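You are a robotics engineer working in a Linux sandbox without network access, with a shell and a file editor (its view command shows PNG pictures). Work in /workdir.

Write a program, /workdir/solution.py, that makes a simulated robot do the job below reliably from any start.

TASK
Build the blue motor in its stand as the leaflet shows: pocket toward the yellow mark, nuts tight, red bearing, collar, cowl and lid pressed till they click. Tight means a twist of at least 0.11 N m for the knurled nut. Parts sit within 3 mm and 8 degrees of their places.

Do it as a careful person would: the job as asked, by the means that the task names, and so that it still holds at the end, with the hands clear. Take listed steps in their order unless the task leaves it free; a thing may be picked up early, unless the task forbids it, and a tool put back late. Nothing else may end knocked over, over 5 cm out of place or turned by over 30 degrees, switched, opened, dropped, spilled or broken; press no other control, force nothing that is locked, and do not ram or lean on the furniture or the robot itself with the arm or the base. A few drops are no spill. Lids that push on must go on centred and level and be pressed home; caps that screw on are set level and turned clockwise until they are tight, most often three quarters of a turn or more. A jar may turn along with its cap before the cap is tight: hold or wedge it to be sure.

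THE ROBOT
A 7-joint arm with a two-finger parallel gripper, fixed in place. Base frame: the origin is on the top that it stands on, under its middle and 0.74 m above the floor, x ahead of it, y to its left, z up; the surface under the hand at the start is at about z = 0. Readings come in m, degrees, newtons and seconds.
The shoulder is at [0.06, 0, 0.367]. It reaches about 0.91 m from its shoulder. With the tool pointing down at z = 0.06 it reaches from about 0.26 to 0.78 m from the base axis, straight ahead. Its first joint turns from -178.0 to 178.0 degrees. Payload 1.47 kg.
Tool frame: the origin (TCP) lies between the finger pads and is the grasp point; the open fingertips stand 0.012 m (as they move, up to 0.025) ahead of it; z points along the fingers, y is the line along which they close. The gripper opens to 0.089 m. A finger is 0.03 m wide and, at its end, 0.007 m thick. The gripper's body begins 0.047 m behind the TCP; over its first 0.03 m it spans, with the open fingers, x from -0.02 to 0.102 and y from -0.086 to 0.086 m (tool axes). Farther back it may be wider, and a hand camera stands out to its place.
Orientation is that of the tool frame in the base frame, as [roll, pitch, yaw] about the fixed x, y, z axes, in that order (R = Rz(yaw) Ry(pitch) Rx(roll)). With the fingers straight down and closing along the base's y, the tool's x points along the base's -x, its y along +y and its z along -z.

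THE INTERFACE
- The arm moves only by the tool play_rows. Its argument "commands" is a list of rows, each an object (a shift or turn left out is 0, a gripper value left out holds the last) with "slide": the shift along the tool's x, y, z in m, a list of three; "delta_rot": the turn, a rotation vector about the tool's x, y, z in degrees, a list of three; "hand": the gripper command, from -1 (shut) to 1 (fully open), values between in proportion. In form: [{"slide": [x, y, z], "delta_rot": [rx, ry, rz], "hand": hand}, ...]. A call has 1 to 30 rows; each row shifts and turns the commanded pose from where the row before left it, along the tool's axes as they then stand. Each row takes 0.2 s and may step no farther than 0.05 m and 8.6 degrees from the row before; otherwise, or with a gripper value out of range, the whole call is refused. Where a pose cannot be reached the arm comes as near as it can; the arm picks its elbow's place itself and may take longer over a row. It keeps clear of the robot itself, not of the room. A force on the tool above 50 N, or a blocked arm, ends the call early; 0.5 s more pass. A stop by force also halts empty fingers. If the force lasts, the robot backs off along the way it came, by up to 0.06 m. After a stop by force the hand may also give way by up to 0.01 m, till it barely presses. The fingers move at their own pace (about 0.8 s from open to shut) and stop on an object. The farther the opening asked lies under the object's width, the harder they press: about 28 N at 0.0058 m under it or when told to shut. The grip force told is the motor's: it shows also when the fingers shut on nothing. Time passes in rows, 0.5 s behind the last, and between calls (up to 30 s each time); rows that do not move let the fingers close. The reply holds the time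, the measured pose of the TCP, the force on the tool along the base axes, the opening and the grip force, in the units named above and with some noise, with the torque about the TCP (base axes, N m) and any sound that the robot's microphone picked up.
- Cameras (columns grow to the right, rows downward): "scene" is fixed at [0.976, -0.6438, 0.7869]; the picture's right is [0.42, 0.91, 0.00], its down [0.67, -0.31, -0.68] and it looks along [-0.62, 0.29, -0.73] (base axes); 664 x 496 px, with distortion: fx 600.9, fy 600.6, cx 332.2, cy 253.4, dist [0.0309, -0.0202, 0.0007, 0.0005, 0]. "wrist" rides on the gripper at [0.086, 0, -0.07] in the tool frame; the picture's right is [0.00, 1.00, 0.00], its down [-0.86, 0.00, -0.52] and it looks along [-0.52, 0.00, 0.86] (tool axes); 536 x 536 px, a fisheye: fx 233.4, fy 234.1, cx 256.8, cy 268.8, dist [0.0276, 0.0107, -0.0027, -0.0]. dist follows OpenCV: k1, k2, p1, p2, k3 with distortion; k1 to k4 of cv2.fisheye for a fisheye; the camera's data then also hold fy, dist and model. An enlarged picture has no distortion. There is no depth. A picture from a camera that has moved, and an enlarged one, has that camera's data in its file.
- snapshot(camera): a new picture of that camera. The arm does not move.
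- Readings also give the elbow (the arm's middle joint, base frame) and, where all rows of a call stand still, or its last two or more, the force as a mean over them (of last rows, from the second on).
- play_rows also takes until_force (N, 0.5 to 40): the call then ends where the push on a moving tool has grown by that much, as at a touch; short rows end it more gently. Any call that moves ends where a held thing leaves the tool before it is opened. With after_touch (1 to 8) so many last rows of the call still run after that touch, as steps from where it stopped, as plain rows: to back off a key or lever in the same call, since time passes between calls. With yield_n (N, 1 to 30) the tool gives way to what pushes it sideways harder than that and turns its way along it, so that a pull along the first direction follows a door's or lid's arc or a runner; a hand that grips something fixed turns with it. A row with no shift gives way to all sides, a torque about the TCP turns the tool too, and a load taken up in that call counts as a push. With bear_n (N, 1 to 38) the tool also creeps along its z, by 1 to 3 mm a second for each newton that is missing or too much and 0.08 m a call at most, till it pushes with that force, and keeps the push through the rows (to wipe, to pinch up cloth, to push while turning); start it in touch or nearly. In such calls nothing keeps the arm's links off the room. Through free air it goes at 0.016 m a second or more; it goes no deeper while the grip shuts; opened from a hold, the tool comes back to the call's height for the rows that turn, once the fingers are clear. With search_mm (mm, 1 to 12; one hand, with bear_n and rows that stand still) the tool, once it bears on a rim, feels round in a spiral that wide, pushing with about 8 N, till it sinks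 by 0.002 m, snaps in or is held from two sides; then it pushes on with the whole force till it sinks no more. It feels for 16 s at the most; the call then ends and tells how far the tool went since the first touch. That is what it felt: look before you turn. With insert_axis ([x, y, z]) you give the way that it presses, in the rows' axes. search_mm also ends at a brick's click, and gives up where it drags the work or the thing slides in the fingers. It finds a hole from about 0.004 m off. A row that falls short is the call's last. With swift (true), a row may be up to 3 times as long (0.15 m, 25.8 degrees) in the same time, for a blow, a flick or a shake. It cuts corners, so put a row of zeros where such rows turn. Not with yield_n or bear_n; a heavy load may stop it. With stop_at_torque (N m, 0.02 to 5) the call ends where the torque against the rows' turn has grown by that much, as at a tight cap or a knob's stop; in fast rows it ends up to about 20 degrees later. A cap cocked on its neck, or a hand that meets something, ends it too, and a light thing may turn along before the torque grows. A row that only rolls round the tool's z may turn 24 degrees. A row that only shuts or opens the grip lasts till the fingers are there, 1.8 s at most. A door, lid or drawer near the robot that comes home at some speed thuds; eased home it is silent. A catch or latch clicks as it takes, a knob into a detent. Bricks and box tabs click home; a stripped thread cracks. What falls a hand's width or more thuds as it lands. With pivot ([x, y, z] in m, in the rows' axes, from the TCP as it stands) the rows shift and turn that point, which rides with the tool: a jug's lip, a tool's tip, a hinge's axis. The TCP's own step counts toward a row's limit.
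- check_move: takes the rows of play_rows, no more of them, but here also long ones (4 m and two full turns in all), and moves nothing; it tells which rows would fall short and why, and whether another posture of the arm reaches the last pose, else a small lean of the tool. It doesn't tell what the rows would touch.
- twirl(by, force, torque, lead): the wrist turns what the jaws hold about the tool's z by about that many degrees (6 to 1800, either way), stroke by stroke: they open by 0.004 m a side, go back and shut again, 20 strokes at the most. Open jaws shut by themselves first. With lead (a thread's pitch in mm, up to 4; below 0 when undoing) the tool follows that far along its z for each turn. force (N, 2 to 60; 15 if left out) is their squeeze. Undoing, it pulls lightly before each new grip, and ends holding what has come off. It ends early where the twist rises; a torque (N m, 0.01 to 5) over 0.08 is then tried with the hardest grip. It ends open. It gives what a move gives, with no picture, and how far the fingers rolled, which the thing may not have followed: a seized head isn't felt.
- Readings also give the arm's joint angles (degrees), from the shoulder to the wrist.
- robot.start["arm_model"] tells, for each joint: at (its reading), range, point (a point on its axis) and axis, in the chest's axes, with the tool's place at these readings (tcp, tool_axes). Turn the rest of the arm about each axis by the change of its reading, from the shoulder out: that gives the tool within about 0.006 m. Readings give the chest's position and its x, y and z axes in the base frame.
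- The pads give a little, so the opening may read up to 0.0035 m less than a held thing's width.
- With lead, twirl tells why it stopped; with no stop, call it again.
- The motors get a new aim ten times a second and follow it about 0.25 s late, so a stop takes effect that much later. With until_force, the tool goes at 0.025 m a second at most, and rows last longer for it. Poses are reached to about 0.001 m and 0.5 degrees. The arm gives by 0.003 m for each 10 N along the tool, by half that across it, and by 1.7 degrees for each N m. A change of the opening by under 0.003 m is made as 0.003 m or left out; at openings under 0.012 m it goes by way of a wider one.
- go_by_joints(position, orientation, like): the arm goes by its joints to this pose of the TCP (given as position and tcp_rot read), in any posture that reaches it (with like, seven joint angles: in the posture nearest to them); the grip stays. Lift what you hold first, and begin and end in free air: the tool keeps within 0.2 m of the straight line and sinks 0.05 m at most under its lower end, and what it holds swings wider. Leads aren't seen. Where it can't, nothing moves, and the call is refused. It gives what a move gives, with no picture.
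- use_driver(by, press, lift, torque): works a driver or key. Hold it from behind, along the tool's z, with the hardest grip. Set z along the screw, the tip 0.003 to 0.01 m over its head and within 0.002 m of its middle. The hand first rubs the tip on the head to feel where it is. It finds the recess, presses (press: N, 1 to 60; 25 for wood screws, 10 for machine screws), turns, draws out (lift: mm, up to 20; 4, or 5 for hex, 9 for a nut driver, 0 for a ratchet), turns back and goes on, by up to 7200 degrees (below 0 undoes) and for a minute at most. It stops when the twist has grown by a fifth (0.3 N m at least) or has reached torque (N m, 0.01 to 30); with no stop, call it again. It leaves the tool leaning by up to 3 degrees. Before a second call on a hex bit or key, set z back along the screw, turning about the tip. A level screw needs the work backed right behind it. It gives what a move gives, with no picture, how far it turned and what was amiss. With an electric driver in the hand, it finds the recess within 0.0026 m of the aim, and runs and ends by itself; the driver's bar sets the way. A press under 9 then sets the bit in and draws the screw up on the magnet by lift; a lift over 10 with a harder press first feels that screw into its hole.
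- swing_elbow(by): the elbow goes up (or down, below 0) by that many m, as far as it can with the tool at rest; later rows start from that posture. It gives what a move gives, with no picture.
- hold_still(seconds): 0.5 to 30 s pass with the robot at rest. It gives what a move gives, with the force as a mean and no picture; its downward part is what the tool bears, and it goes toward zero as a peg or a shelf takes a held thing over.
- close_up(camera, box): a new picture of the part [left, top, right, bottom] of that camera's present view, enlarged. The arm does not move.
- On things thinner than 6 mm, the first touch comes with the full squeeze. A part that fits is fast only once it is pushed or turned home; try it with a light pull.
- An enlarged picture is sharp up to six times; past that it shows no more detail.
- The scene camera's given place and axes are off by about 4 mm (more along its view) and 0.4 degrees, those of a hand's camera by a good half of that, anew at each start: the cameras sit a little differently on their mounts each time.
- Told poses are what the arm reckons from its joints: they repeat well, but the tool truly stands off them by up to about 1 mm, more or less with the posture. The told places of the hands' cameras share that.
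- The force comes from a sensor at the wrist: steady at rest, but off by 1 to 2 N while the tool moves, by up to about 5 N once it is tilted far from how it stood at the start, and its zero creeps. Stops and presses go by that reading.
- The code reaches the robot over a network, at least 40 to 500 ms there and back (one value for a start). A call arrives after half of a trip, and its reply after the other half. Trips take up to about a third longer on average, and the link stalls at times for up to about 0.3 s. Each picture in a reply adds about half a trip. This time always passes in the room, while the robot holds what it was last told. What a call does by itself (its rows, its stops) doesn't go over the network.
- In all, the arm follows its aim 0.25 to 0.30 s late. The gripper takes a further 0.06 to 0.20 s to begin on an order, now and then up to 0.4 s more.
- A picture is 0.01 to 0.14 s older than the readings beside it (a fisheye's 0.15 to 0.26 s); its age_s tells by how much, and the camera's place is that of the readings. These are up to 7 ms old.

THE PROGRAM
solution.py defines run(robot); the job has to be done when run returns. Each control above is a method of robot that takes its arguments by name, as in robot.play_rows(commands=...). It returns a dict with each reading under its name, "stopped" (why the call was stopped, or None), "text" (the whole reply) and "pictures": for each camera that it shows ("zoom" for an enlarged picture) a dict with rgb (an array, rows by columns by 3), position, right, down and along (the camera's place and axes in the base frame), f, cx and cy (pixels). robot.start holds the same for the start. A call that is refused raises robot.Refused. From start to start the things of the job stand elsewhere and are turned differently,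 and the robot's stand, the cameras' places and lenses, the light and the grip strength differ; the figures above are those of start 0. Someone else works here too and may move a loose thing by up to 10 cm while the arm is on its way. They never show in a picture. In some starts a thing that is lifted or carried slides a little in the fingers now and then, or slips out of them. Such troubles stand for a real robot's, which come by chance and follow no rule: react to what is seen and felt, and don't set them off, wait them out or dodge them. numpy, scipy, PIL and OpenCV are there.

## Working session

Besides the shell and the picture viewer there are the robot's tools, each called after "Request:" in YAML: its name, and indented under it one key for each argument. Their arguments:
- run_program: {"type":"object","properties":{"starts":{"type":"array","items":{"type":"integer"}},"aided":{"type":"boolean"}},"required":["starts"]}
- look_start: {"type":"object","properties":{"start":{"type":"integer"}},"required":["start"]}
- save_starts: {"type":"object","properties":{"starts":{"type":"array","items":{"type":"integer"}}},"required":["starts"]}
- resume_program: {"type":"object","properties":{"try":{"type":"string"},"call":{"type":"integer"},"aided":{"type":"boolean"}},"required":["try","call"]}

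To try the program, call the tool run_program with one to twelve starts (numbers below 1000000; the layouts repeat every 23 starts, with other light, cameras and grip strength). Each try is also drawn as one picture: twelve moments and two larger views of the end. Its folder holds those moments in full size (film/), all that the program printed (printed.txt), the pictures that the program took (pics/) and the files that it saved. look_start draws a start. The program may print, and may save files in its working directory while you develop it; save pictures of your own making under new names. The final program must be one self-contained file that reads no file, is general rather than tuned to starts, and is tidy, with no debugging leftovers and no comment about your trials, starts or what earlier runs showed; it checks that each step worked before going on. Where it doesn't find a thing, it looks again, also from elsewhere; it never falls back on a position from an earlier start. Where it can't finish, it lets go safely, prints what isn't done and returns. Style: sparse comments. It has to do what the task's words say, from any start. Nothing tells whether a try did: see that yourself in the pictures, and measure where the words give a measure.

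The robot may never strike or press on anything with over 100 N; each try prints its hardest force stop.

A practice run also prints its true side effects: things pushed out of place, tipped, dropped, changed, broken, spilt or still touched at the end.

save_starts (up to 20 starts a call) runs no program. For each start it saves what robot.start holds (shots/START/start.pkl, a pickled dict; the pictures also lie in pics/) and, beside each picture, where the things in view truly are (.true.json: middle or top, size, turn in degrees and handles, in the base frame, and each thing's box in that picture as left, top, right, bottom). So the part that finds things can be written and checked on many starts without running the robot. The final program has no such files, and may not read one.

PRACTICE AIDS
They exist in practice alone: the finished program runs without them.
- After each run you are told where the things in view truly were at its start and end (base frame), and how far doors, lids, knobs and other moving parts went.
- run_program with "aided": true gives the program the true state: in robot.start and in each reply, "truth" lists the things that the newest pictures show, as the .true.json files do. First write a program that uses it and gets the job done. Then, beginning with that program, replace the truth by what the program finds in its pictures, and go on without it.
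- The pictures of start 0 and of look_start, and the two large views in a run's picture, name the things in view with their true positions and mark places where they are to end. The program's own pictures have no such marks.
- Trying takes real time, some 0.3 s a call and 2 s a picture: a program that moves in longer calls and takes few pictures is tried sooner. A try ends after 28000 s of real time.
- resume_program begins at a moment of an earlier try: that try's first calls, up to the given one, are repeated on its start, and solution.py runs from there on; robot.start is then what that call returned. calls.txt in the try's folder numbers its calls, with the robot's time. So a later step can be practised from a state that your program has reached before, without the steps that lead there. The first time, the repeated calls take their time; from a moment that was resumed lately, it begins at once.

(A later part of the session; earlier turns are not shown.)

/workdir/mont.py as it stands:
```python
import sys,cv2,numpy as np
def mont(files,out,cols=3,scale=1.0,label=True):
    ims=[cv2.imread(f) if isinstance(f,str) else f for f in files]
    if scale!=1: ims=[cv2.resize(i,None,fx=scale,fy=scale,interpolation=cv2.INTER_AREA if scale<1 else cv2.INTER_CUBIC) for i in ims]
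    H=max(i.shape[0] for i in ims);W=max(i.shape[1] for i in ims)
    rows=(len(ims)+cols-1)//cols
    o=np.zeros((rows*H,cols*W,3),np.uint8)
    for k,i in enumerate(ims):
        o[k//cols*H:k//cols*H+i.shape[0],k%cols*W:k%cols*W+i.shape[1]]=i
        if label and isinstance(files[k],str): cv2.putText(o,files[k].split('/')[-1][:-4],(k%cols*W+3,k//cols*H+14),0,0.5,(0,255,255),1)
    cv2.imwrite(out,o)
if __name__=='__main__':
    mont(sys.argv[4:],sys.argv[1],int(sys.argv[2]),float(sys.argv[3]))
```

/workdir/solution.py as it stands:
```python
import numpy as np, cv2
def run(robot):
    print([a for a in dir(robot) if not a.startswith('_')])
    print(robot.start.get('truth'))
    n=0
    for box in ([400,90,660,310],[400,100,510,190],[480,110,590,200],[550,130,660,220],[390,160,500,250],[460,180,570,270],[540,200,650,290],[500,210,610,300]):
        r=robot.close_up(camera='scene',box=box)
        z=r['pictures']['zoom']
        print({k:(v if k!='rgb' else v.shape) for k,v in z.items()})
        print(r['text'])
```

View /workdir/v/a.png

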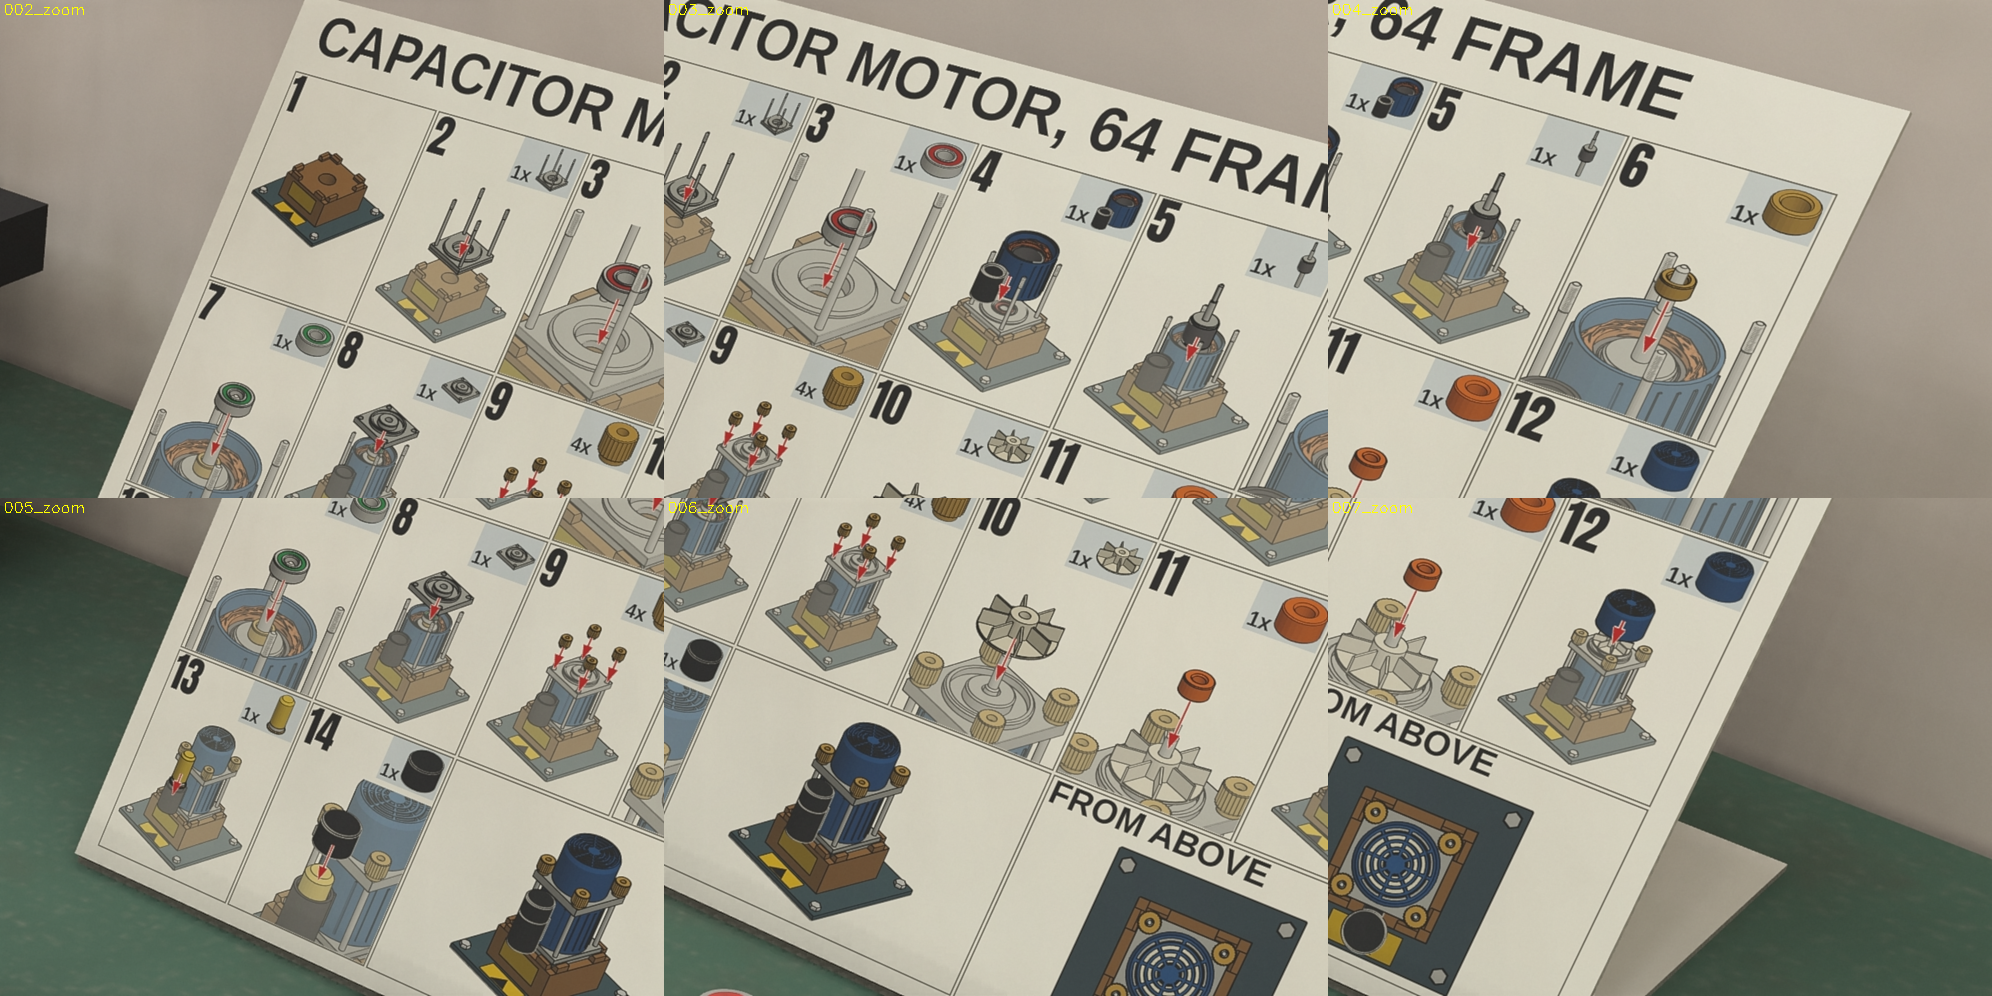

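```bash
cd /workdir; cat > base.py <<'E'
import numpy as np, cv2, time
from scipy.spatial.transform import Rotation as Rot
def Rz(d): return Rot.from_euler('z',d,degrees=True).as_matrix()
def Ry(d): return Rot.from_euler('y',d,degrees=True).as_matrix()
DOWN=np.diag([-1.,1,-1])
def down(yaw,tilt=0): return Rz(yaw)@DOWN@Ry(tilt)
def proj(pic,P):
    P=np.atleast_2d(P)
    q=(P-pic['position'])@np.array([pic['right'],pic['down'],pic['along']]).T
    m=pic.get('model'); fx=pic['f']; fy=pic.get('fy',fx)
    if m=='fisheye':
        r=np.hypot(q[:,0],q[:,1])+1e-12; t=np.arctan2(r,q[:,2]); k=pic['dist']
        td=t*(1+k[0]*t**2+k[1]*t**4+k[2]*t**6+k[3]*t**8); x=q[:,0]/r*td; y=q[:,1]/r*td
    else:
        x=q[:,0]/q[:,2]; y=q[:,1]/q[:,2]
        if m=='radial':
            k1,k2,p1,p2,k3=pic['dist']; r2=x*x+y*y; s=1+k1*r2+k2*r2**2+k3*r2**3
            x,y=x*s+2*p1*x*y+p2*(r2+2*x*x),y*s+p1*(r2+2*y*y)+2*p2*x*y
    return np.c_[fx*x+pic['cx'],fy*y+pic['cy']]
class Arm:
    def __init__(s,robot):
        s.robot=robot; s.take(robot.start); s.verbose=False
    def take(s,r):
        s.r=r
        if 'position' in r:
            s.p=np.array(r['position']); s.R=Rot.from_euler('xyz',r['tcp_rot'],degrees=True).as_matrix()
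        return r
    def rows(s,p,R,step=0.04,turn=8,p0=None,R0=None):
        p0=s.p if p0 is None else p0; R0=s.R if R0 is None else R0
        rv=Rot.from_matrix(R0.T@R).as_rotvec()
        n=int(max(1,np.ceil(np.linalg.norm(p-p0)/step),np.ceil(np.degrees(np.linalg.norm(rv))/turn)))
        out=[];Rc=R0
        for i in range(n):
            out.append({'slide':(Rc.T@(p-p0)/n).tolist(),'delta_rot':(np.degrees(rv)/n).tolist()})
            Rc=Rc@Rot.from_rotvec(rv/n).as_matrix()
        return out
    def go(s,p,R=None,hand=None,step=0.04,**kw):
        p=np.array(p,float); R=s.R if R is None else R
        rows=s.rows(p,R,step)
        if hand is not None: rows[0]['hand']=hand
        for i in range(0,len(rows),30):
            t=time.time()
            r=s.take(s.robot.play_rows(commands=rows[i:i+30],**kw))
            if s.verbose: print('GO',p.round(4),'real %.1f'%(time.time()-t),list(r['pictures']),'\n',r['text'])
        return r
    def zoom(s,P,half=45,cam=None):
        cam=cam or s.campic()
        u,v=proj(cam,P)[0]
        return s.robot.close_up(camera='wrist',box=[float(u-half),float(v-half),float(u+half),float(v+half)])
    def campic(s):
        c=dict(s.robot.start['pictures']['wrist']) if not hasattr(s,'c0') else s.c0
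        c['position']=s.p+s.R@np.array([0.0874,0,-0.0708])
        c['right']=s.R@np.array([0,1.,0]); c['down']=s.R@np.array([-0.8555,0,-0.5179]); c['along']=s.R@np.array([-0.5179,0,0.8555])
        return c
E
cat base.py > solution.py; cat >> solution.py <<'E'
def run(robot):
    a=Arm(robot); a.verbose=True
    S=np.array([0.39,-0.215,0.04])
    a.go([0.39,-0.215,0.22],down(0))
    r=a.zoom(S,60); print(r['text'],{k:(v if k!='rgb' else v.shape) for k,v in r['pictures']['zoom'].items()})
    a.go([0.39,-0.215,0.22],down(0))
    a.go([0.39,-0.215,0.22],down(0))
    for h in (0.5,0,-0.5,-0.8,-1,1):
        r=a.take(robot.play_rows(commands=[{'hand':h}])); print(h,r['text'])
    a.go([0.39,-0.215,0.15],down(0))
    r=a.zoom(S,80)
    a.go([0.47,-0.215,0.15],down(0))
    r=a.zoom(S,80)
    t=time.time()
    r=a.take(robot.go_by_joints(position=[0.39,-0.215,0.15],orientation=[180,0,90])); print(r['text'],time.time()-t)
    r=a.zoom(S,80)
    t=time.time()
    r=robot.check_move(commands=[{'slide':[0,0.5,0]}]); print(r,time.time()-t)
    r=robot.snapshot(camera='wrist'); print(r['text'],r.keys())
    r=robot.hold_still(seconds=0.5); print(r['text'],r.keys())
E
```

```text
(no output)
```

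Request:
run_program:
  starts: [0]
  aided: true

```text
start 0: the program ran to its end; ended at 27 s after 19 calls; force stops 0; side effects: none; picture: runs/004_start0/film.png
truly, at the start (base frame, m): drive end shield middle [0.232, -0.139, 0.04], turned 130.0 degrees; blue motor stator middle [0.117, -0.186, 0.025], turned -27.0 degrees; cage rotor middle [0.388, -0.349, 0.064], turned -56.0 degrees; bearing spacer middle [0.622, -0.367, 0.004], turned -162.0 degrees; green sealed bearing middle [0.708, -0.28, 0.004], turned 99.0 degrees; fan end shield middle [0.7, -0.354, 0.009], turned -89.0 degrees; cooling fan middle [0.468, -0.056, 0.006], turned -32.0 degrees; little yellow capacitor middle [0.503, -0.25, 0.022], turned 134.0 degrees; red sealed bearing middle [0.46, -0.371, 0.004], turned -106.0 degrees; knurled nut middle [0.487, -0.313, 0.007], turned -172.0 degrees; knurled nut middle [0.277, -0.411, 0.007], turned 16.0 degrees; knurled nut middle [0.532, -0.424, 0.007], turned -74.0 degrees; knurled nut middle [0.141, -0.415, 0.007], turned -118.0 degrees; fan collar middle [0.323, -0.165, 0.004], turned 43.0 degrees; blue fan cowl middle [0.571, -0.299, 0.018], turned -66.0 degrees; pocket lid middle [0.285, -0.31, 0.009], turned 15.0 degrees
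truly, at the end (base frame, m): drive end shield middle [0.232, -0.139, 0.04], turned 130.0 degrees; blue motor stator middle [0.117, -0.186, 0.025], turned -27.0 degrees; cage rotor middle [0.388, -0.349, 0.064], turned -56.0 degrees; bearing spacer middle [0.622, -0.367, 0.004], turned -162.0 degrees; green sealed bearing middle [0.708, -0.28, 0.004], turned 99.0 degrees; fan end shield middle [0.7, -0.354, 0.009], turned -89.0 degrees; cooling fan middle [0.468, -0.056, 0.006], turned -32.0 degrees; little yellow capacitor middle [0.503, -0.25, 0.022], turned 134.0 degrees; red sealed bearing middle [0.46, -0.371, 0.004], turned -106.0 degrees; knurled nut middle [0.487, -0.313, 0.007], turned -172.0 degrees; knurled nut middle [0.277, -0.411, 0.007], turned 16.0 degrees; knurled nut middle [0.532, -0.424, 0.007], turned -74.0 degrees; knurled nut middle [0.141, -0.415, 0.007], turned -118.0 degrees; fan collar middle [0.323, -0.165, 0.004], turned 43.0 degrees; blue fan cowl middle [0.571, -0.299, 0.018], turned -66.0 degrees; pocket lid middle [0.285, -0.31, 0.009], turned 15.0 degrees
007], 'yaw': -162.0, 'tilt': 0, 'foot_top_z': [0.0, 0.007]}, {'name': 'green sealed bearing', 'centre': [0.708, -0.28, 0.004], 'size': [0.022, 0.022, 0.007], 'yaw': 99.0, 'tilt': 0, 'foot_top_z': [0.0, 0.007]}, {'name': 'fan end shield', 'centre': [0.7, -0.354, 0.009], 'size': [0.064, 0.064, 0.017], 'yaw': -89.0, 'tilt': 0, 'foot_top_z': [0.0, 0.017]}, {'name': 'cooling fan', 'centre': [0.468, -0.056, 0.006], 'size': [0.045, 0.045, 0.012], 'yaw': -32.0, 'tilt': 0, 'foot_top_z': [0.0, 0.012]}, {'name': 'little yellow capacitor', 'centre': [0.503, -0.25, 0.022], 'size': [0.022, 0.022, 0.044], 'yaw': 134.0, 'tilt': 0, 'foot_top_z': [0.0, 0.044]}, {'name': 'red sealed bearing', 'centre':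 [0.46, -0.371, 0.004], 'size': [0.026, 0.026, 0.008], 'yaw': -106.0, 'tilt': 0, 'foot_top_z': [0.0, 0.008]}, {'name': 'knurled nut', 'centre': [0.487, -0.313, 0.007], 'size': [0.016, 0.016, 0.014], 'yaw': -172.0, 'tilt': 0, 'foot_top_z': [0.0, 0.014]}, {'name': 'knurled nut', 'centre': [0.277, -0.411, 0.007], 'size': [0.016, 0.016, 0.014], 'yaw': 16.0, 'tilt': 0, 'foot_top_z': [0.0, 0.014]}, {'name': 'knurled nut', 'centre': [0.532, -0.424, 0.007], 'size': [0.016, 0.016, 0.014], 'yaw': -74.0, 'tilt': 0, 'foot_top_z': [0.0, 0.014]}, {'name': 'knurled nut', 'centre': [0.141, -0.415, 0.007], 'size': [0.016, 0.016, 0.014], 'yaw': -118.0, 'tilt': 0, 'foot_top_z': [0.0, 0.014]}, {'name': 'fan collar', 'centre': [0.323, -0.165, 0.004], 'size': [0.015, 0.015, 0.008], 'yaw': 43.0, 'tilt': 0, 'foot_top_z': [0.0, 0.008]}, {'name': 'blue fan cowl', 'centre': [0.571, -0.299, 0.018], 'size': [0.057, 0.057, 0.036], 'yaw': -66.0, 'tilt': 0, 'foot_top_z': [0.0, 0.036]}, {'name': 'pocket lid', 'centre': [0.285, -0.31, 0.009], 'size': [0.03, 0.03, 0.018], 'yaw': 15.0, 'tilt': 0, 'foot_top_z': [0.0, 0.018]}], 'pictures': {}} 0.371798038482666
taken dict_keys(['stopped', 'text', 'taken', 'truth', 'pictures'])
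time: 27.2
position: [0.3899, -0.2152, 0.1494]
tcp_rot: [-180.0, -0.3, 90.1]
ft_force: [0.2, -0.1, 0.2]
mean force: [0.24, -0.19, 0.2]
moment: [0.01, 0.04, 0.0]
grip_width: 0.0888
grip_force: 0.0
joint angles: [-115.3, 35.9, 80.0, 140.6, -52.5, 46.3, -85.5]
elbow: [0.0301, -0.184, 0.5988]
chest position: [-0.0001, 0.0001, 0.367]
chest axes: [[1.0, 0.0, 0.0], [0.0, 1.0, 0.0], [0.0, 0.0, 1.0]] dict_keys(['stopped', 'text', 'time', 'position', 'tcp_rot', 'ft_force', 'mean force', 'moment', 'grip_width', 'grip_force', 'joint angles', 'elbow', 'chest position', 'chest axes', 'truth', 'pictures'])
```

```bash
cd /workdir; d=$(ls -d runs/* | tail -1); cat $d/printed.txt; cat $d/calls.txt; ls $d/pics
```

```text
GO [ 0.39  -0.215  0.22 ] real 0.3 [] 
 time: 1.6
position: [0.3896, -0.2151, 0.2202]
tcp_rot: [179.9, -0.1, -180.0]
ft_force: [0.4, -0.4, -0.1]
moment: [0.05, 0.07, 0.0]
grip_width: 0.0888
grip_force: 0.0
joint angles: [-61.3, -5.7, 28.2, 141.7, 3.9, 43.5, 143.8]
elbow: [0.09, -0.0029, 0.6629]
joints allow a turn about the tool's z of: [30.0, -320.0]
chest position: [-0.0001, 0.0001, 0.367]
chest axes: [[1.0, 0.0, 0.0], [0.0, 1.0, 0.0], [0.0, 0.0, 1.0]]
4.08 times; it has an f, cx and cy of its own {'position': array([ 0.3024, -0.2152,  0.2914]), 'right': array([-0.    ,  1.    ,  0.0012]), 'down': array([ 8.554e-01, -6.000e-04,  5.179e-01]), 'along': array([ 0.5179,  0.0011, -0.8554]), 'f': 952.6, 'cx': 268.8, 'cy': 485.5, 'age_s': 0.239, 'rgb': (536, 536, 3)}
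GO [ 0.39  -0.215  0.22 ] real 0.2 [] 
 time: 3.3
position: [0.3896, -0.215, 0.2194]
tcp_rot: [-180.0, 0.0, -180.0]
ft_force: [0.0, 0.1, 0.0]
moment: [-0.02, 0.01, 0.0]
grip_width: 0.0888
grip_force: 0.0
joint angles: [-61.3, -5.6, 28.2, 141.8, 3.9, 43.2, 143.9]
elbow: [0.09, -0.0029, 0.6629]
joints allow a turn about the tool's z of: [30.0, -320.0]
chest position: [-0.0001, 0.0001, 0.367]
chest axes: [[1.0, 0.0, 0.0], [0.0, 1.0, 0.0], [0.0, 0.0, 1.0]]
GO [ 0.39  -0.215  0.22 ] real 0.2 [] 
 time: 4.4
position: [0.3909, -0.2144, 0.2206]
tcp_rot: [-180.0, 0.0, -180.0]
ft_force: [-0.1, -0.1, 0.1]
moment: [0.0, -0.01, 0.0]
grip_width: 0.0888
grip_force: 0.1
joint angles: [-61.2, -5.6, 28.3, 141.6, 3.9, 43.4, 144.1]
elbow: [0.09, -0.0029, 0.6629]
joints allow a turn about the tool's z of: [30.0, -320.0]
chest position: [-0.0001, 0.0001, 0.367]
chest axes: [[1.0, 0.0, 0.0], [0.0, 1.0, 0.0], [0.0, 0.0, 1.0]]
0.5 time: 6.0
position: [0.3908, -0.2145, 0.2204]
tcp_rot: [-180.0, 0.0, -180.0]
ft_force: [0.1, 0.1, 0.2]
mean force: [0.01, -0.01, 0.06]
moment: [-0.02, 0.01, 0.0]
grip_width: 0.0669
grip_force: 0.2
joint angles: [-61.2, -5.6, 28.3, 141.6, 3.9, 43.4, 144.1]
elbow: [0.09, -0.0029, 0.6629]
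joints allow a turn about the tool's z of: [30.0, -320.0]
chest position: [-0.0001, 0.0001, 0.367]
chest axes: [[1.0, 0.0, 0.0], [0.0, 1.0, 0.0], [0.0, 0.0, 1.0]]
0 time: 7.5
position: [0.3908, -0.2145, 0.2204]
tcp_rot: [-180.0, 0.0, -180.0]
ft_force: [-0.1, -0.1, 0.0]
mean force: [0.01, 0.0, 0.09]
moment: [0.01, -0.02, 0.0]
grip_width: 0.044
grip_force: 0.1
joint angles: [-61.2, -5.6, 28.3, 141.6, 3.9, 43.4, 144.1]
elbow: [0.09, -0.0029, 0.6629]
joints allow a turn about the tool's z of: [30.0, -320.0]
chest position: [-0.0001, 0.0001, 0.367]
chest axes: [[1.0, 0.0, 0.0], [0.0, 1.0, 0.0], [0.0, 0.0, 1.0]]
-0.5 time: 9.2
position: [0.3908, -0.2145, 0.2203]
tcp_rot: [-180.0, 0.0, -180.0]
ft_force: [0.0, -0.1, 0.0]
mean force: [0.04, -0.01, 0.11]
moment: [0.01, 0.01, 0.0]
grip_width: 0.0221
grip_force: 0.1
joint angles: [-61.2, -5.6, 28.3, 141.6, 3.8, 43.4, 144.1]
elbow: [0.09, -0.0029, 0.6629]
joints allow a turn about the tool's z of: [30.0, -320.0]
chest position: [-0.0001, 0.0001, 0.367]
chest axes: [[1.0, 0.0, 0.0], [0.0, 1.0, 0.0], [0.0, 0.0, 1.0]]
-0.8 time: 10.6
position: [0.3908, -0.2145, 0.2203]
tcp_rot: [-180.0, 0.0, -180.0]
ft_force: [0.0, 0.1, 0.1]
mean force: [0.04, -0.02, 0.09]
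moment: [-0.01, 0.0, 0.0]
grip_width: 0.0081
grip_force: 0.1
joint angles: [-61.2, -5.6, 28.3, 141.6, 3.8, 43.4, 144.1]
elbow: [0.09, -0.0029, 0.6629]
joints allow a turn about the tool's z of: [30.0, -320.0]
chest position: [-0.0001, 0.0001, 0.367]
chest axes: [[1.0, 0.0, 0.0], [0.0, 1.0, 0.0], [0.0, 0.0, 1.0]]
-1 time: 12.2
position: [0.3908, -0.2145, 0.2202]
tcp_rot: [-180.0, 0.0, -180.0]
ft_force: [0.0, 0.0, 0.1]
mean force: [0.04, -0.03, 0.08]
moment: [0.0, 0.01, 0.0]
grip_width: 0.0
grip_force: 22.7
joint angles: [-61.2, -5.6, 28.3, 141.6, 3.8, 43.4, 144.1]
elbow: [0.0901, -0.0042, 0.663]
joints allow a turn about the tool's z of: [30.0, -320.0]
chest position: [-0.0001, 0.0001, 0.367]
chest axes: [[1.0, 0.0, 0.0], [0.0, 1.0, 0.0], [0.0, 0.0, 1.0]]
1 time: 14.1
position: [0.3908, -0.2144, 0.2201]
tcp_rot: [-180.0, 0.0, -180.0]
ft_force: [0.0, 0.1, 0.0]
mean force: [0.06, -0.03, 0.09]
moment: [-0.01, 0.0, 0.0]
grip_width: 0.0888
grip_force: 0.1
joint angles: [-61.2, -5.5, 28.3, 141.6, 3.8, 43.4, 144.1]
elbow: [0.0901, -0.0042, 0.663]
joints allow a turn about the tool's z of: [30.0, -320.0]
chest position: [-0.0001, 0.0001, 0.367]
chest axes: [[1.0, 0.0, 0.0], [0.0, 1.0, 0.0], [0.0, 0.0, 1.0]]
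GO [ 0.39  -0.215  0.15 ] real 0.3 [] 
 time: 15.5
position: [0.3902, -0.216, 0.1507]
tcp_rot: [-180.0, -0.1, -179.9]
ft_force: [0.5, -0.3, 0.0]
moment: [0.01, 0.06, 0.0]
grip_width: 0.0888
grip_force: 0.1
joint angles: [-60.8, 5.9, 27.1, 144.4, -5.3, 30.5, 150.7]
elbow: [0.118, -0.055, 0.6541]
joints allow a turn about the tool's z of: [20.0, -360.0]
chest position: [-0.0001, 0.0001, 0.367]
chest axes: [[1.0, 0.0, 0.0], [0.0, 1.0, 0.0], [0.0, 0.0, 1.0]]
GO [ 0.47  -0.215  0.15 ] real 0.3 [] 
 time: 17.4
position: [0.4699, -0.215, 0.1492]
tcp_rot: [-179.9, 0.0, 179.8]
ft_force: [0.4, 0.2, 0.1]
moment: [-0.04, 0.05, 0.0]
grip_width: 0.0888
grip_force: 0.0
joint angles: [-55.5, 17.7, 27.6, 129.7, -14.2, 35.3, 162.8]
elbow: [0.156, -0.096, 0.6319]
joints allow a turn about the tool's z of: [20.0, -360.0]
chest position: [-0.0001, 0.0001, 0.367]
chest axes: [[1.0, 0.0, 0.0], [0.0, 1.0, 0.0], [0.0, 0.0, 1.0]]
time: 24.0
position: [0.3901, -0.2151, 0.1494]
tcp_rot: [-180.0, -0.3, 90.1]
ft_force: [0.3, -0.2, 0.3]
moment: [0.03, 0.04, -0.01]
grip_width: 0.0888
grip_force: 0.1
joint angles: [-115.4, 35.9, 80.0, 140.6, -52.6, 46.3, -85.6]
elbow: [0.0301, -0.184, 0.5988]
chest position: [-0.0001, 0.0001, 0.367]
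chest axes: [[1.0, 0.0, 0.0], [0.0, 1.0, 0.0], [0.0, 0.0, 1.0]] 1.2288086414337158
{'stopped': None, 'text': 'would fall short: row 1 (row 1: the arm is stretched; short by 0.139 m and 0.0 degrees; no clear posture reaches the last pose from here)', 'would fall short': 'row 1 (row 1: the arm is stretched; short by 0.139 m and 0.0 degrees; no clear posture reaches the last pose from here)', 'truth': [{'name': 'drive end shield', 'centre': [0.232, -0.139, 0.04], 'size': [0.064, 0.064, 0.079], 'yaw': 130.0, 'tilt': 0, 'foot_top_z': [0.0, 0.079]}, {'name': 'blue motor stator', 'centre': [0.117, -0.186, 0.025], 'size': [0.062, 0.095, 0.05], 'yaw': -27.0, 'tilt': 0, 'foot_top_z': [0.0, 0.05]}, {'name': 'cage rotor', 'centre': [0.388, -0.349, 0.064], 'size': [0.033, 0.033, 0.128], 'yaw': -56.0, 'tilt': 0, 'foot_top_z': [0.0, 0.128]}, {'name': 'bearing spacer', 'centre': [0.622, -0.367, 0.004], 'size': [0.015, 0.015, 0.007], 'yaw': -162.0, 'tilt': 0, 'foot_top_z': [0.0, 0.007]}, {'name': 'green sealed bearing', 'centre': [0.708, -0.28, 0.004], 'size': [0.022, 0.022, 0.007], 'yaw': 99.0, 'tilt': 0, 'foot_top_z': [0.0, 0.007]}, {'name': 'fan end shield', 'centre': [0.7, -0.354, 0.009], 'size': [0.064, 0.064, 0.017], 'yaw': -89.0, 'tilt': 0, 'foot_top_z': [0.0, 0.017]}, {'name': 'cooling fan', 'centre': [0.468, -0.056, 0.006], 'size': [0.045, 0.045, 0.012], 'yaw': -32.0, 'tilt': 0, 'foot_top_z': [0.0, 0.012]}, {'name': 'little yellow capacitor', 'centre': [0.503, -0.25, 0.022], 'size': [0.022, 0.022, 0.044], 'yaw': 134.0, 'tilt': 0, 'foot_top_z': [0.0, 0.044]}, {'name': 'red sealed bearing', 'centre': [0.46, -0.371, 0.004], 'size': [0.026, 0.026, 0.008], 'yaw': -106.0, 'tilt': 0, 'foot_top_z': [0.0, 0.008]}, {'name': 'knurled nut', 'centre': [0.487, -0.313, 0.007], 'size': [0.016,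 0.016, 0.014], 'yaw': -172.0, 'tilt': 0, 'foot_top_z': [0.0, 0.014]}, {'name': 'knurled nut', 'centre': [0.277, -0.411, 0.007], 'size': [0.016, 0.016, 0.014], 'yaw': 16.0, 'tilt': 0, 'foot_top_z': [0.0, 0.014]}, {'name': 'knurled nut', 'centre': [0.532, -0.424, 0.007], 'size': [0.016, 0.016, 0.014], 'yaw': -74.0, 'tilt': 0, 'foot_top_z': [0.0, 0.014]}, {'name': 'knurled nut', 'centre': [0.141, -0.415, 0.007], 'size': [0.016, 0.016, 0.014], 'yaw': -118.0, 'tilt': 0, 'foot_top_z': [0.0, 0.014]}, {'name': 'fan collar', 'centre': [0.323, -0.165, 0.004], 'size': [0.015, 0.015, 0.008], 'yaw': 43.0, 'tilt': 0, 'foot_top_z': [0.0, 0.008]}, {'name': 'blue fan cowl', 'centre': [0.571, -0.299, 0.018], 'size': [0.057, 0.057, 0.036], 'yaw': -66.0, 'tilt': 0, 'foot_top_z': [0.0, 0.036]}, {'name': 'pocket lid', 'centre': [0.285, -0.31, 0.009], 'size': [0.03, 0.03, 0.018], 'yaw': 15.0, 'tilt': 0, 'foot_top_z': [0.0, 0.018]}], 'pictures': {}} 0.371798038482666
taken dict_keys(['stopped', 'text', 'taken', 'truth', 'pictures'])
time: 27.2
position: [0.3899, -0.2152, 0.1494]
tcp_rot: [-180.0, -0.3, 90.1]
ft_force: [0.2, -0.1, 0.2]
mean force: [0.24, -0.19, 0.2]
moment: [0.01, 0.04, 0.0]
grip_width: 0.0888
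grip_force: 0.0
joint angles: [-115.3, 35.9, 80.0, 140.6, -52.5, 46.3, -85.5]
elbow: [0.0301, -0.184, 0.5988]
chest position: [-0.0001, 0.0001, 0.367]
chest axes: [[1.0, 0.0, 0.0], [0.0, 1.0, 0.0], [0.0, 0.0, 1.0]] dict_keys(['stopped', 'text', 'time', 'position', 'tcp_rot', 'ft_force', 'mean force', 'moment', 'grip_width', 'grip_force', 'joint angles', 'elbow', 'chest position', 'chest axes', 'truth', 'pictures'])
1 1.6 s play_rows
2 2.0 s close_up
3 3.3 s play_rows
4 4.4 s play_rows
5 6.0 s play_rows
6 7.5 s play_rows
7 9.2 s play_rows
8 10.6 s play_rows
9 12.2 s play_rows
10 14.1 s play_rows
11 15.5 s play_rows
12 15.9 s close_up
13 17.4 s play_rows
14 17.9 s close_up
15 24.0 s go_by_joints
16 24.4 s close_up
17 25.1 s check_move
18 25.6 s snapshot
19 27.2 s hold_still
000_scene.json
000_scene.png
000_wrist.json
000_wrist.png
002_zoom.json
002_zoom.png
014_zoom.json
014_zoom.png
017_zoom.json
017_zoom.png
020_zoom.json
020_zoom.png
022_wrist.json
022_wrist.png
```

```bash
cd /workdir; d=$(ls -d runs/* | tail -1); python3 mont.py v/a.png 3 1 $d/pics/0{02,14,17,20}_zoom.png $d/pics/022_wrist.png
```

```text
(no output)
```

View /workdir/v/a.png

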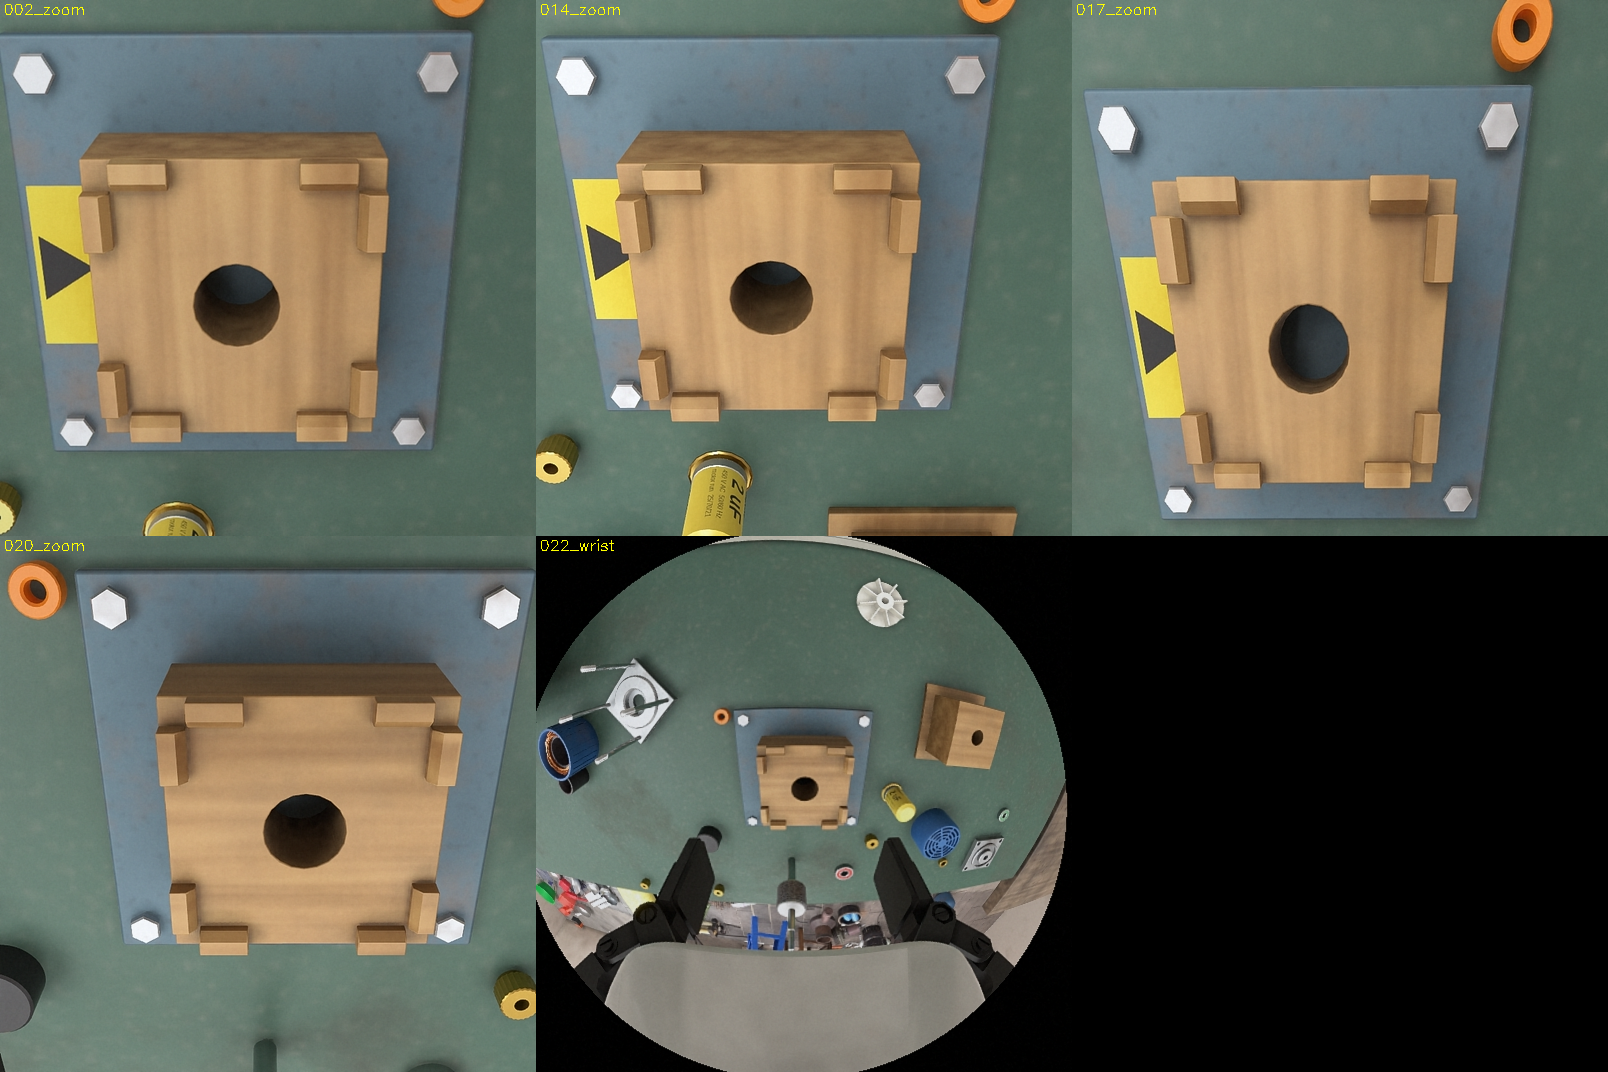

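```bash
cd /workdir; cat base.py > solution.py; cat >> solution.py <<'E'
def run(robot):
    a=Arm(robot)
    T=robot.start['truth']
    seen=set()
    for t in T:
        if t['name'] in seen: continue
        seen.add(t['name'])
        c=np.array(t['centre'])
        yaw=np.degrees(np.arctan2(c[1],c[0]))
        u=np.array([np.cos(np.radians(yaw)),np.sin(np.radians(yaw)),0])
        for off in ((0.087,-0.06) if np.hypot(*c[:2])<0.68 else (0.03,-0.08)):
            if np.hypot(*c[:2])<0.35 and off<0: 
                p=c+u*0.22
            else: p=c+u*off
            p[2]=0.17
            a.go(p,down(yaw))
            robot.hold_still(seconds=0.5)
            d=np.linalg.norm(a.campic()['position']-c)
            a.zoom(c,max(44,233*np.linalg.norm(t['size'])/2/d*1.1))
            print(t['name'],a.r['stopped'],(a.p-p).round(4))
E
```

```text
(no output)
```

Request:
run_program:
  starts: [16]
  aided: true

```text
start 16: the program crashed; ended at 8 s after 6 calls; force stops 0; side effects: none; picture: runs/005_start16/film.png
truly, at the start (base frame, m): drive end shield middle [0.272, -0.028, 0.04], turned -84.0 degrees; blue motor stator middle [0.118, -0.222, 0.025], turned -173.0 degrees; cage rotor middle [0.592, 0.019, 0.064], turned -143.0 degrees; bearing spacer middle [0.376, -0.14, 0.004], turned -94.0 degrees; green sealed bearing middle [0.509, 0.035, 0.004], turned 16.0 degrees; fan end shield middle [0.584, -0.224, 0.009], turned -65.0 degrees; cooling fan middle [0.385, -0.014, 0.006], turned 167.0 degrees; little yellow capacitor middle [0.527, -0.063, 0.022], turned 73.0 degrees; red sealed bearing middle [0.322, -0.177, 0.004], turned 131.0 degrees; knurled nut middle [0.299, -0.228, 0.007], turned -62.0 degrees; knurled nut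 middle [0.324, -0.284, 0.007], turned -35.0 degrees; knurled nut middle [0.479, -0.252, 0.007], turned -70.0 degrees; knurled nut middle [0.658, -0.179, 0.007], turned 84.0 degrees; fan collar middle [0.375, -0.196, 0.004], turned 49.0 degrees; blue fan cowl middle [0.7, -0.253, 0.018], turned -134.0 degrees; pocket lid middle [0.202, -0.189, 0.009], turned 86.0 degrees
truly, at the end (base frame, m): drive end shield middle [0.272, -0.028, 0.04], turned -84.0 degrees; blue motor stator middle [0.118, -0.222, 0.025], turned -173.0 degrees; cage rotor middle [0.592, 0.019, 0.064], turned -143.0 degrees; bearing spacer middle [0.376, -0.14, 0.004], turned -94.0 degrees; green sealed bearing middle [0.509, 0.035, 0.004], turned 16.0 degrees; fan end shield middle [0.584, -0.224, 0.009], turned -65.0 degrees; cooling fan middle [0.385, -0.014, 0.006], turned 167.0 degrees; little yellow capacitor middle [0.527, -0.063, 0.022], turned 73.0 degrees; red sealed bearing middle [0.322, -0.177, 0.004], turned 131.0 degrees; knurled nut middle [0.299, -0.228, 0.007], turned -62.0 degrees; knurled nut middle [0.324, -0.284, 0.007], turned -35.0 degrees; knurled nut middle [0.479, -0.252, 0.007], turned -70.0 degrees; knurled nut middle [0.658, -0.179, 0.007], turned 84.0 degrees; fan collar middle [0.375, -0.196, 0.004], turned 49.0 degrees; blue fan cowl middle [0.7, -0.253, 0.018], turned -134.0 degrees; pocket lid middle [0.202, -0.189, 0.009], turned 86.0 degrees
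drive end shield None [-0.0002  0.0004  0.0008]
Traceback (most recent call last):
  File "solution.py", line 73, in run
    a.zoom(c,max(44,233*np.linalg.norm(t['size'])/2/d*1.1))
    ~~~~~~^^^^^^^^^^^^^^^^^^^^^^^^^^^^^^^^^^^^^^^^^^^^^^^^^
  File "solution.py", line 49, in zoom
    return s.robot.close_up(camera='wrist',box=[float(u-half),float(v-half),float(u+half),float(v+half)])
           ~~~~~~~~~~~~~~~~^^^^^^^^^^^^^^^^^^^^^^^^^^^^^^^^^^^^^^^^^^^^^^^^^^^^^^^^^^^^^^^^^^^^^^^^^^^^^^
Refused: -71.60601296777072 is not a number from 0 to 536
```

```bash
cd /workdir; d=$(ls -d runs/* | tail -1); f=($d/pics/*_zoom.png); python3 mont.py v/a.png 4 0.9 ${f[@]:0:12};  python3 mont.py v/b.png 4 0.9 ${f[@]:12:14}
```

```text
Traceback (most recent call last):
  File "/workdir/mont.py", line 13, in <module>
    mont(sys.argv[4:],sys.argv[1],int(sys.argv[2]),float(sys.argv[3]))
    ~~~~^^^^^^^^^^^^^^^^^^^^^^^^^^^^^^^^^^^^^^^^^^^^^^^^^^^^^^^^^^^^^^
  File "/workdir/mont.py", line 5, in mont
    H=max(i.shape[0] for i in ims);W=max(i.shape[1] for i in ims)
ValueError: max() iterable argument is empty
```

View /workdir/v/a.png

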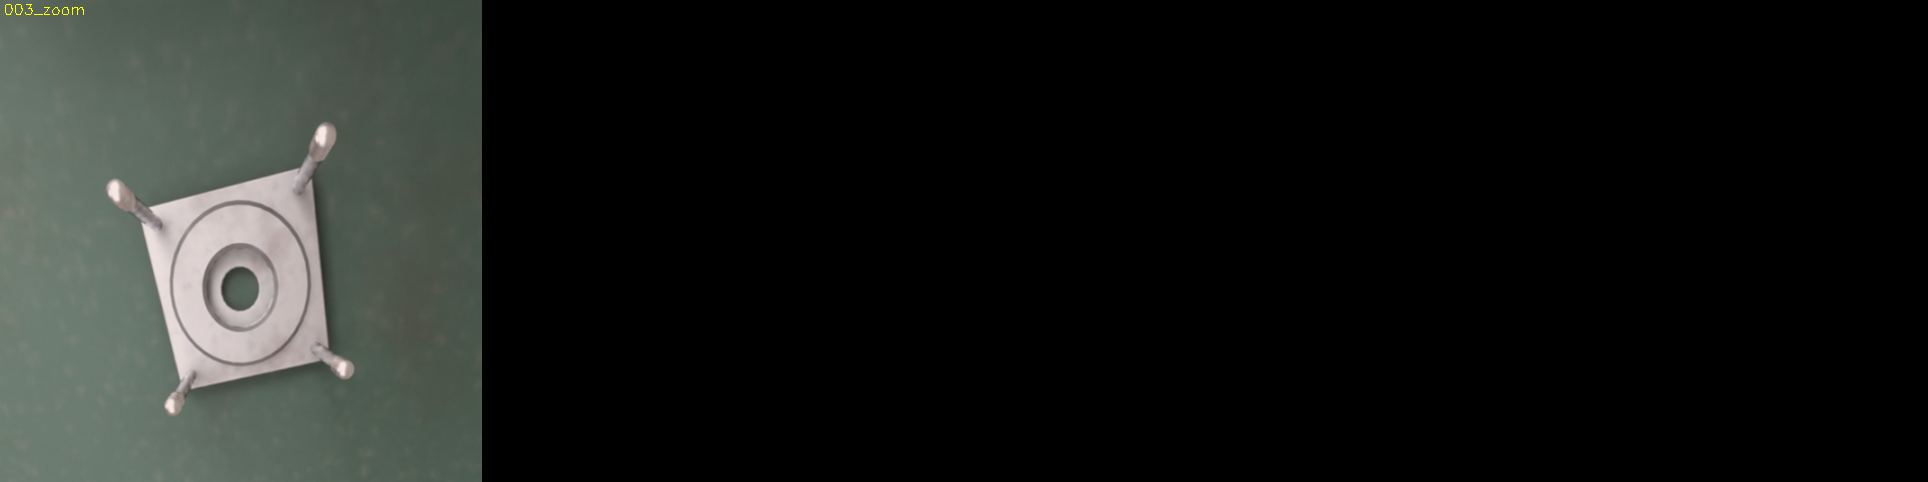

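View /workdir/v/b.png

```text
The path /workdir/v/b.png does not exist. Please provide a valid path.
```

```bash
cd /workdir; cat base.py > solution.py; cat >> solution.py <<'E'
def run(robot):
    a=Arm(robot)
    T=robot.start['truth']
    seen=set()
    a.go(a.p,down(-30))
    for t in T:
        if t['name'] in seen: continue
        seen.add(t['name'])
        c=np.array(t['centre'])
        yaw=np.degrees(np.arctan2(c[1],c[0])); r=np.hypot(*c[:2])
        u=np.array([np.cos(np.radians(yaw)),np.sin(np.radians(yaw)),0])
        v=np.array([-u[1],u[0],0])
        z=0.16 if 'rotor' in t['name'] else 0.15
        if r<0.35: views=[(c+u*0.1,yaw),(c+u*0.1-v*0.13,yaw+45)]
        elif r<0.68: views=[(c+u*0.08,yaw),(c-u*0.07,yaw)]
        else: views=[(c-u*0.03,yaw),(c-u*0.11,yaw)]
        for p,y in views:
            p[2]=z
            a.go(p,down(y))
            robot.hold_still(seconds=0.5)
            d=np.linalg.norm(a.campic()['position']-c)
            try: a.zoom(c,max(44,233*np.linalg.norm(t['size'])/2/d*0.9))
            except robot.Refused as e: print(e)
            print(t['name'],a.r['stopped'],(a.p-p).round(4))
E
```

```text
(no output)
```

Request:
run_program:
  starts: [0]
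  aided: true

```text
start 0: the program ran to its end; ended at 115 s after 79 calls; force stops 0; side effects: none; picture: runs/006_start0/film.png
truly, at the start (base frame, m): drive end shield middle [0.232, -0.139, 0.04], turned 130.0 degrees; blue motor stator middle [0.117, -0.186, 0.025], turned -27.0 degrees; cage rotor middle [0.388, -0.349, 0.064], turned -56.0 degrees; bearing spacer middle [0.622, -0.367, 0.004], turned -162.0 degrees; green sealed bearing middle [0.708, -0.28, 0.004], turned 99.0 degrees; fan end shield middle [0.7, -0.354, 0.009], turned -89.0 degrees; cooling fan middle [0.468, -0.056, 0.006], turned -32.0 degrees; little yellow capacitor middle [0.503, -0.25, 0.022], turned 134.0 degrees; red sealed bearing middle [0.46, -0.371, 0.004], turned -106.0 degrees; knurled nut middle [0.487, -0.313, 0.007], turned -172.0 degrees; knurled nut middle [0.277, -0.411, 0.007], turned 16.0 degrees; knurled nut middle [0.532, -0.424, 0.007], turned -74.0 degrees; knurled nut middle [0.141, -0.415, 0.007], turned -118.0 degrees; fan collar middle [0.323, -0.165, 0.004], turned 43.0 degrees; blue fan cowl middle [0.571, -0.299, 0.018], turned -66.0 degrees; pocket lid middle [0.285, -0.31, 0.009], turned 15.0 degrees
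truly, at the end (base frame, m): drive end shield middle [0.232, -0.139, 0.04], turned 130.0 degrees; blue motor stator middle [0.117, -0.186, 0.025], turned -27.0 degrees; cage rotor middle [0.388, -0.349, 0.064], turned -56.0 degrees; bearing spacer middle [0.622, -0.367, 0.004], turned -162.0 degrees; green sealed bearing middle [0.708, -0.28, 0.004], turned 99.0 degrees; fan end shield middle [0.7, -0.354, 0.009], turned -89.0 degrees; cooling fan middle [0.468, -0.056, 0.006], turned -32.0 degrees; little yellow capacitor middle [0.503, -0.25, 0.022], turned 134.0 degrees; red sealed bearing middle [0.46, -0.371, 0.004], turned -106.0 degrees; knurled nut middle [0.487, -0.313, 0.007], turned -172.0 degrees; knurled nut middle [0.277, -0.411, 0.007], turned 16.0 degrees; knurled nut middle [0.532, -0.424, 0.007], turned -74.0 degrees; knurled nut middle [0.141, -0.415, 0.007], turned -118.0 degrees; fan collar middle [0.323, -0.165, 0.004], turned 43.0 degrees; blue fan cowl middle [0.571, -0.299, 0.018], turned -66.0 degrees; pocket lid middle [0.285, -0.31, 0.009], turned 15.0 degrees
drive end shield None [-0.0001 -0.0004  0.0009]
drive end shield None [-0.0013  0.0001  0.0002]
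blue motor stator None [ 0.0006  0.     -0.0003]
blue motor stator None [-0.0005  0.0003  0.0005]
cage rotor None [-0.0012  0.0007 -0.0025]
cage rotor None [ 0.0012 -0.0009  0.0007]
bearing spacer None [ 0.0005  0.0013 -0.0002]
bearing spacer None [-0.0003  0.001   0.0001]
green sealed bearing None [ 0.0005 -0.0009 -0.0011]
green sealed bearing None [-0.0004  0.0003  0.0003]
fan end shield None [ 0.001   0.0001 -0.0001]
fan end shield None [-0.0003  0.0007 -0.001 ]
cooling fan None [ 0.0004 -0.001   0.0018]
cooling fan None [ 0.0006 -0.0007  0.0002]
little yellow capacitor None [0.001  0.0022 0.0004]
little yellow capacitor None [ 0.0001  0.0003 -0.0001]
red sealed bearing None [-0.0011 -0.0009 -0.0008]
red sealed bearing None [-0.0002  0.0002  0.0003]
knurled nut None [ 0.0004 -0.0007 -0.0004]
knurled nut None [-0.0011  0.0005  0.0002]
fan collar None [ 0.0001 -0.001   0.    ]
fan collar stopped in row 4: the arm was blocked (upper arm on something outside); the commanded pose is now the measured one [ 0.0258 -0.0141 -0.0005]
blue fan cowl None [ 0.001   0.0012 -0.0002]
blue fan cowl None [-0.0003 -0.0009  0.0002]
pocket lid None [-0.0001  0.0007 -0.0004]
pocket lid None [ 0.0005 -0.0003 -0.0003]
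```

```bash
cd /workdir; d=$(ls -d runs/* | tail -1); f=($d/pics/*_zoom.png); python3 mont.py v/a.png 4 0.9 ${f[@]:0:12};  python3 mont.py v/b.png 4 0.9 ${f[@]:12:14}
```

```text
(no output)
```

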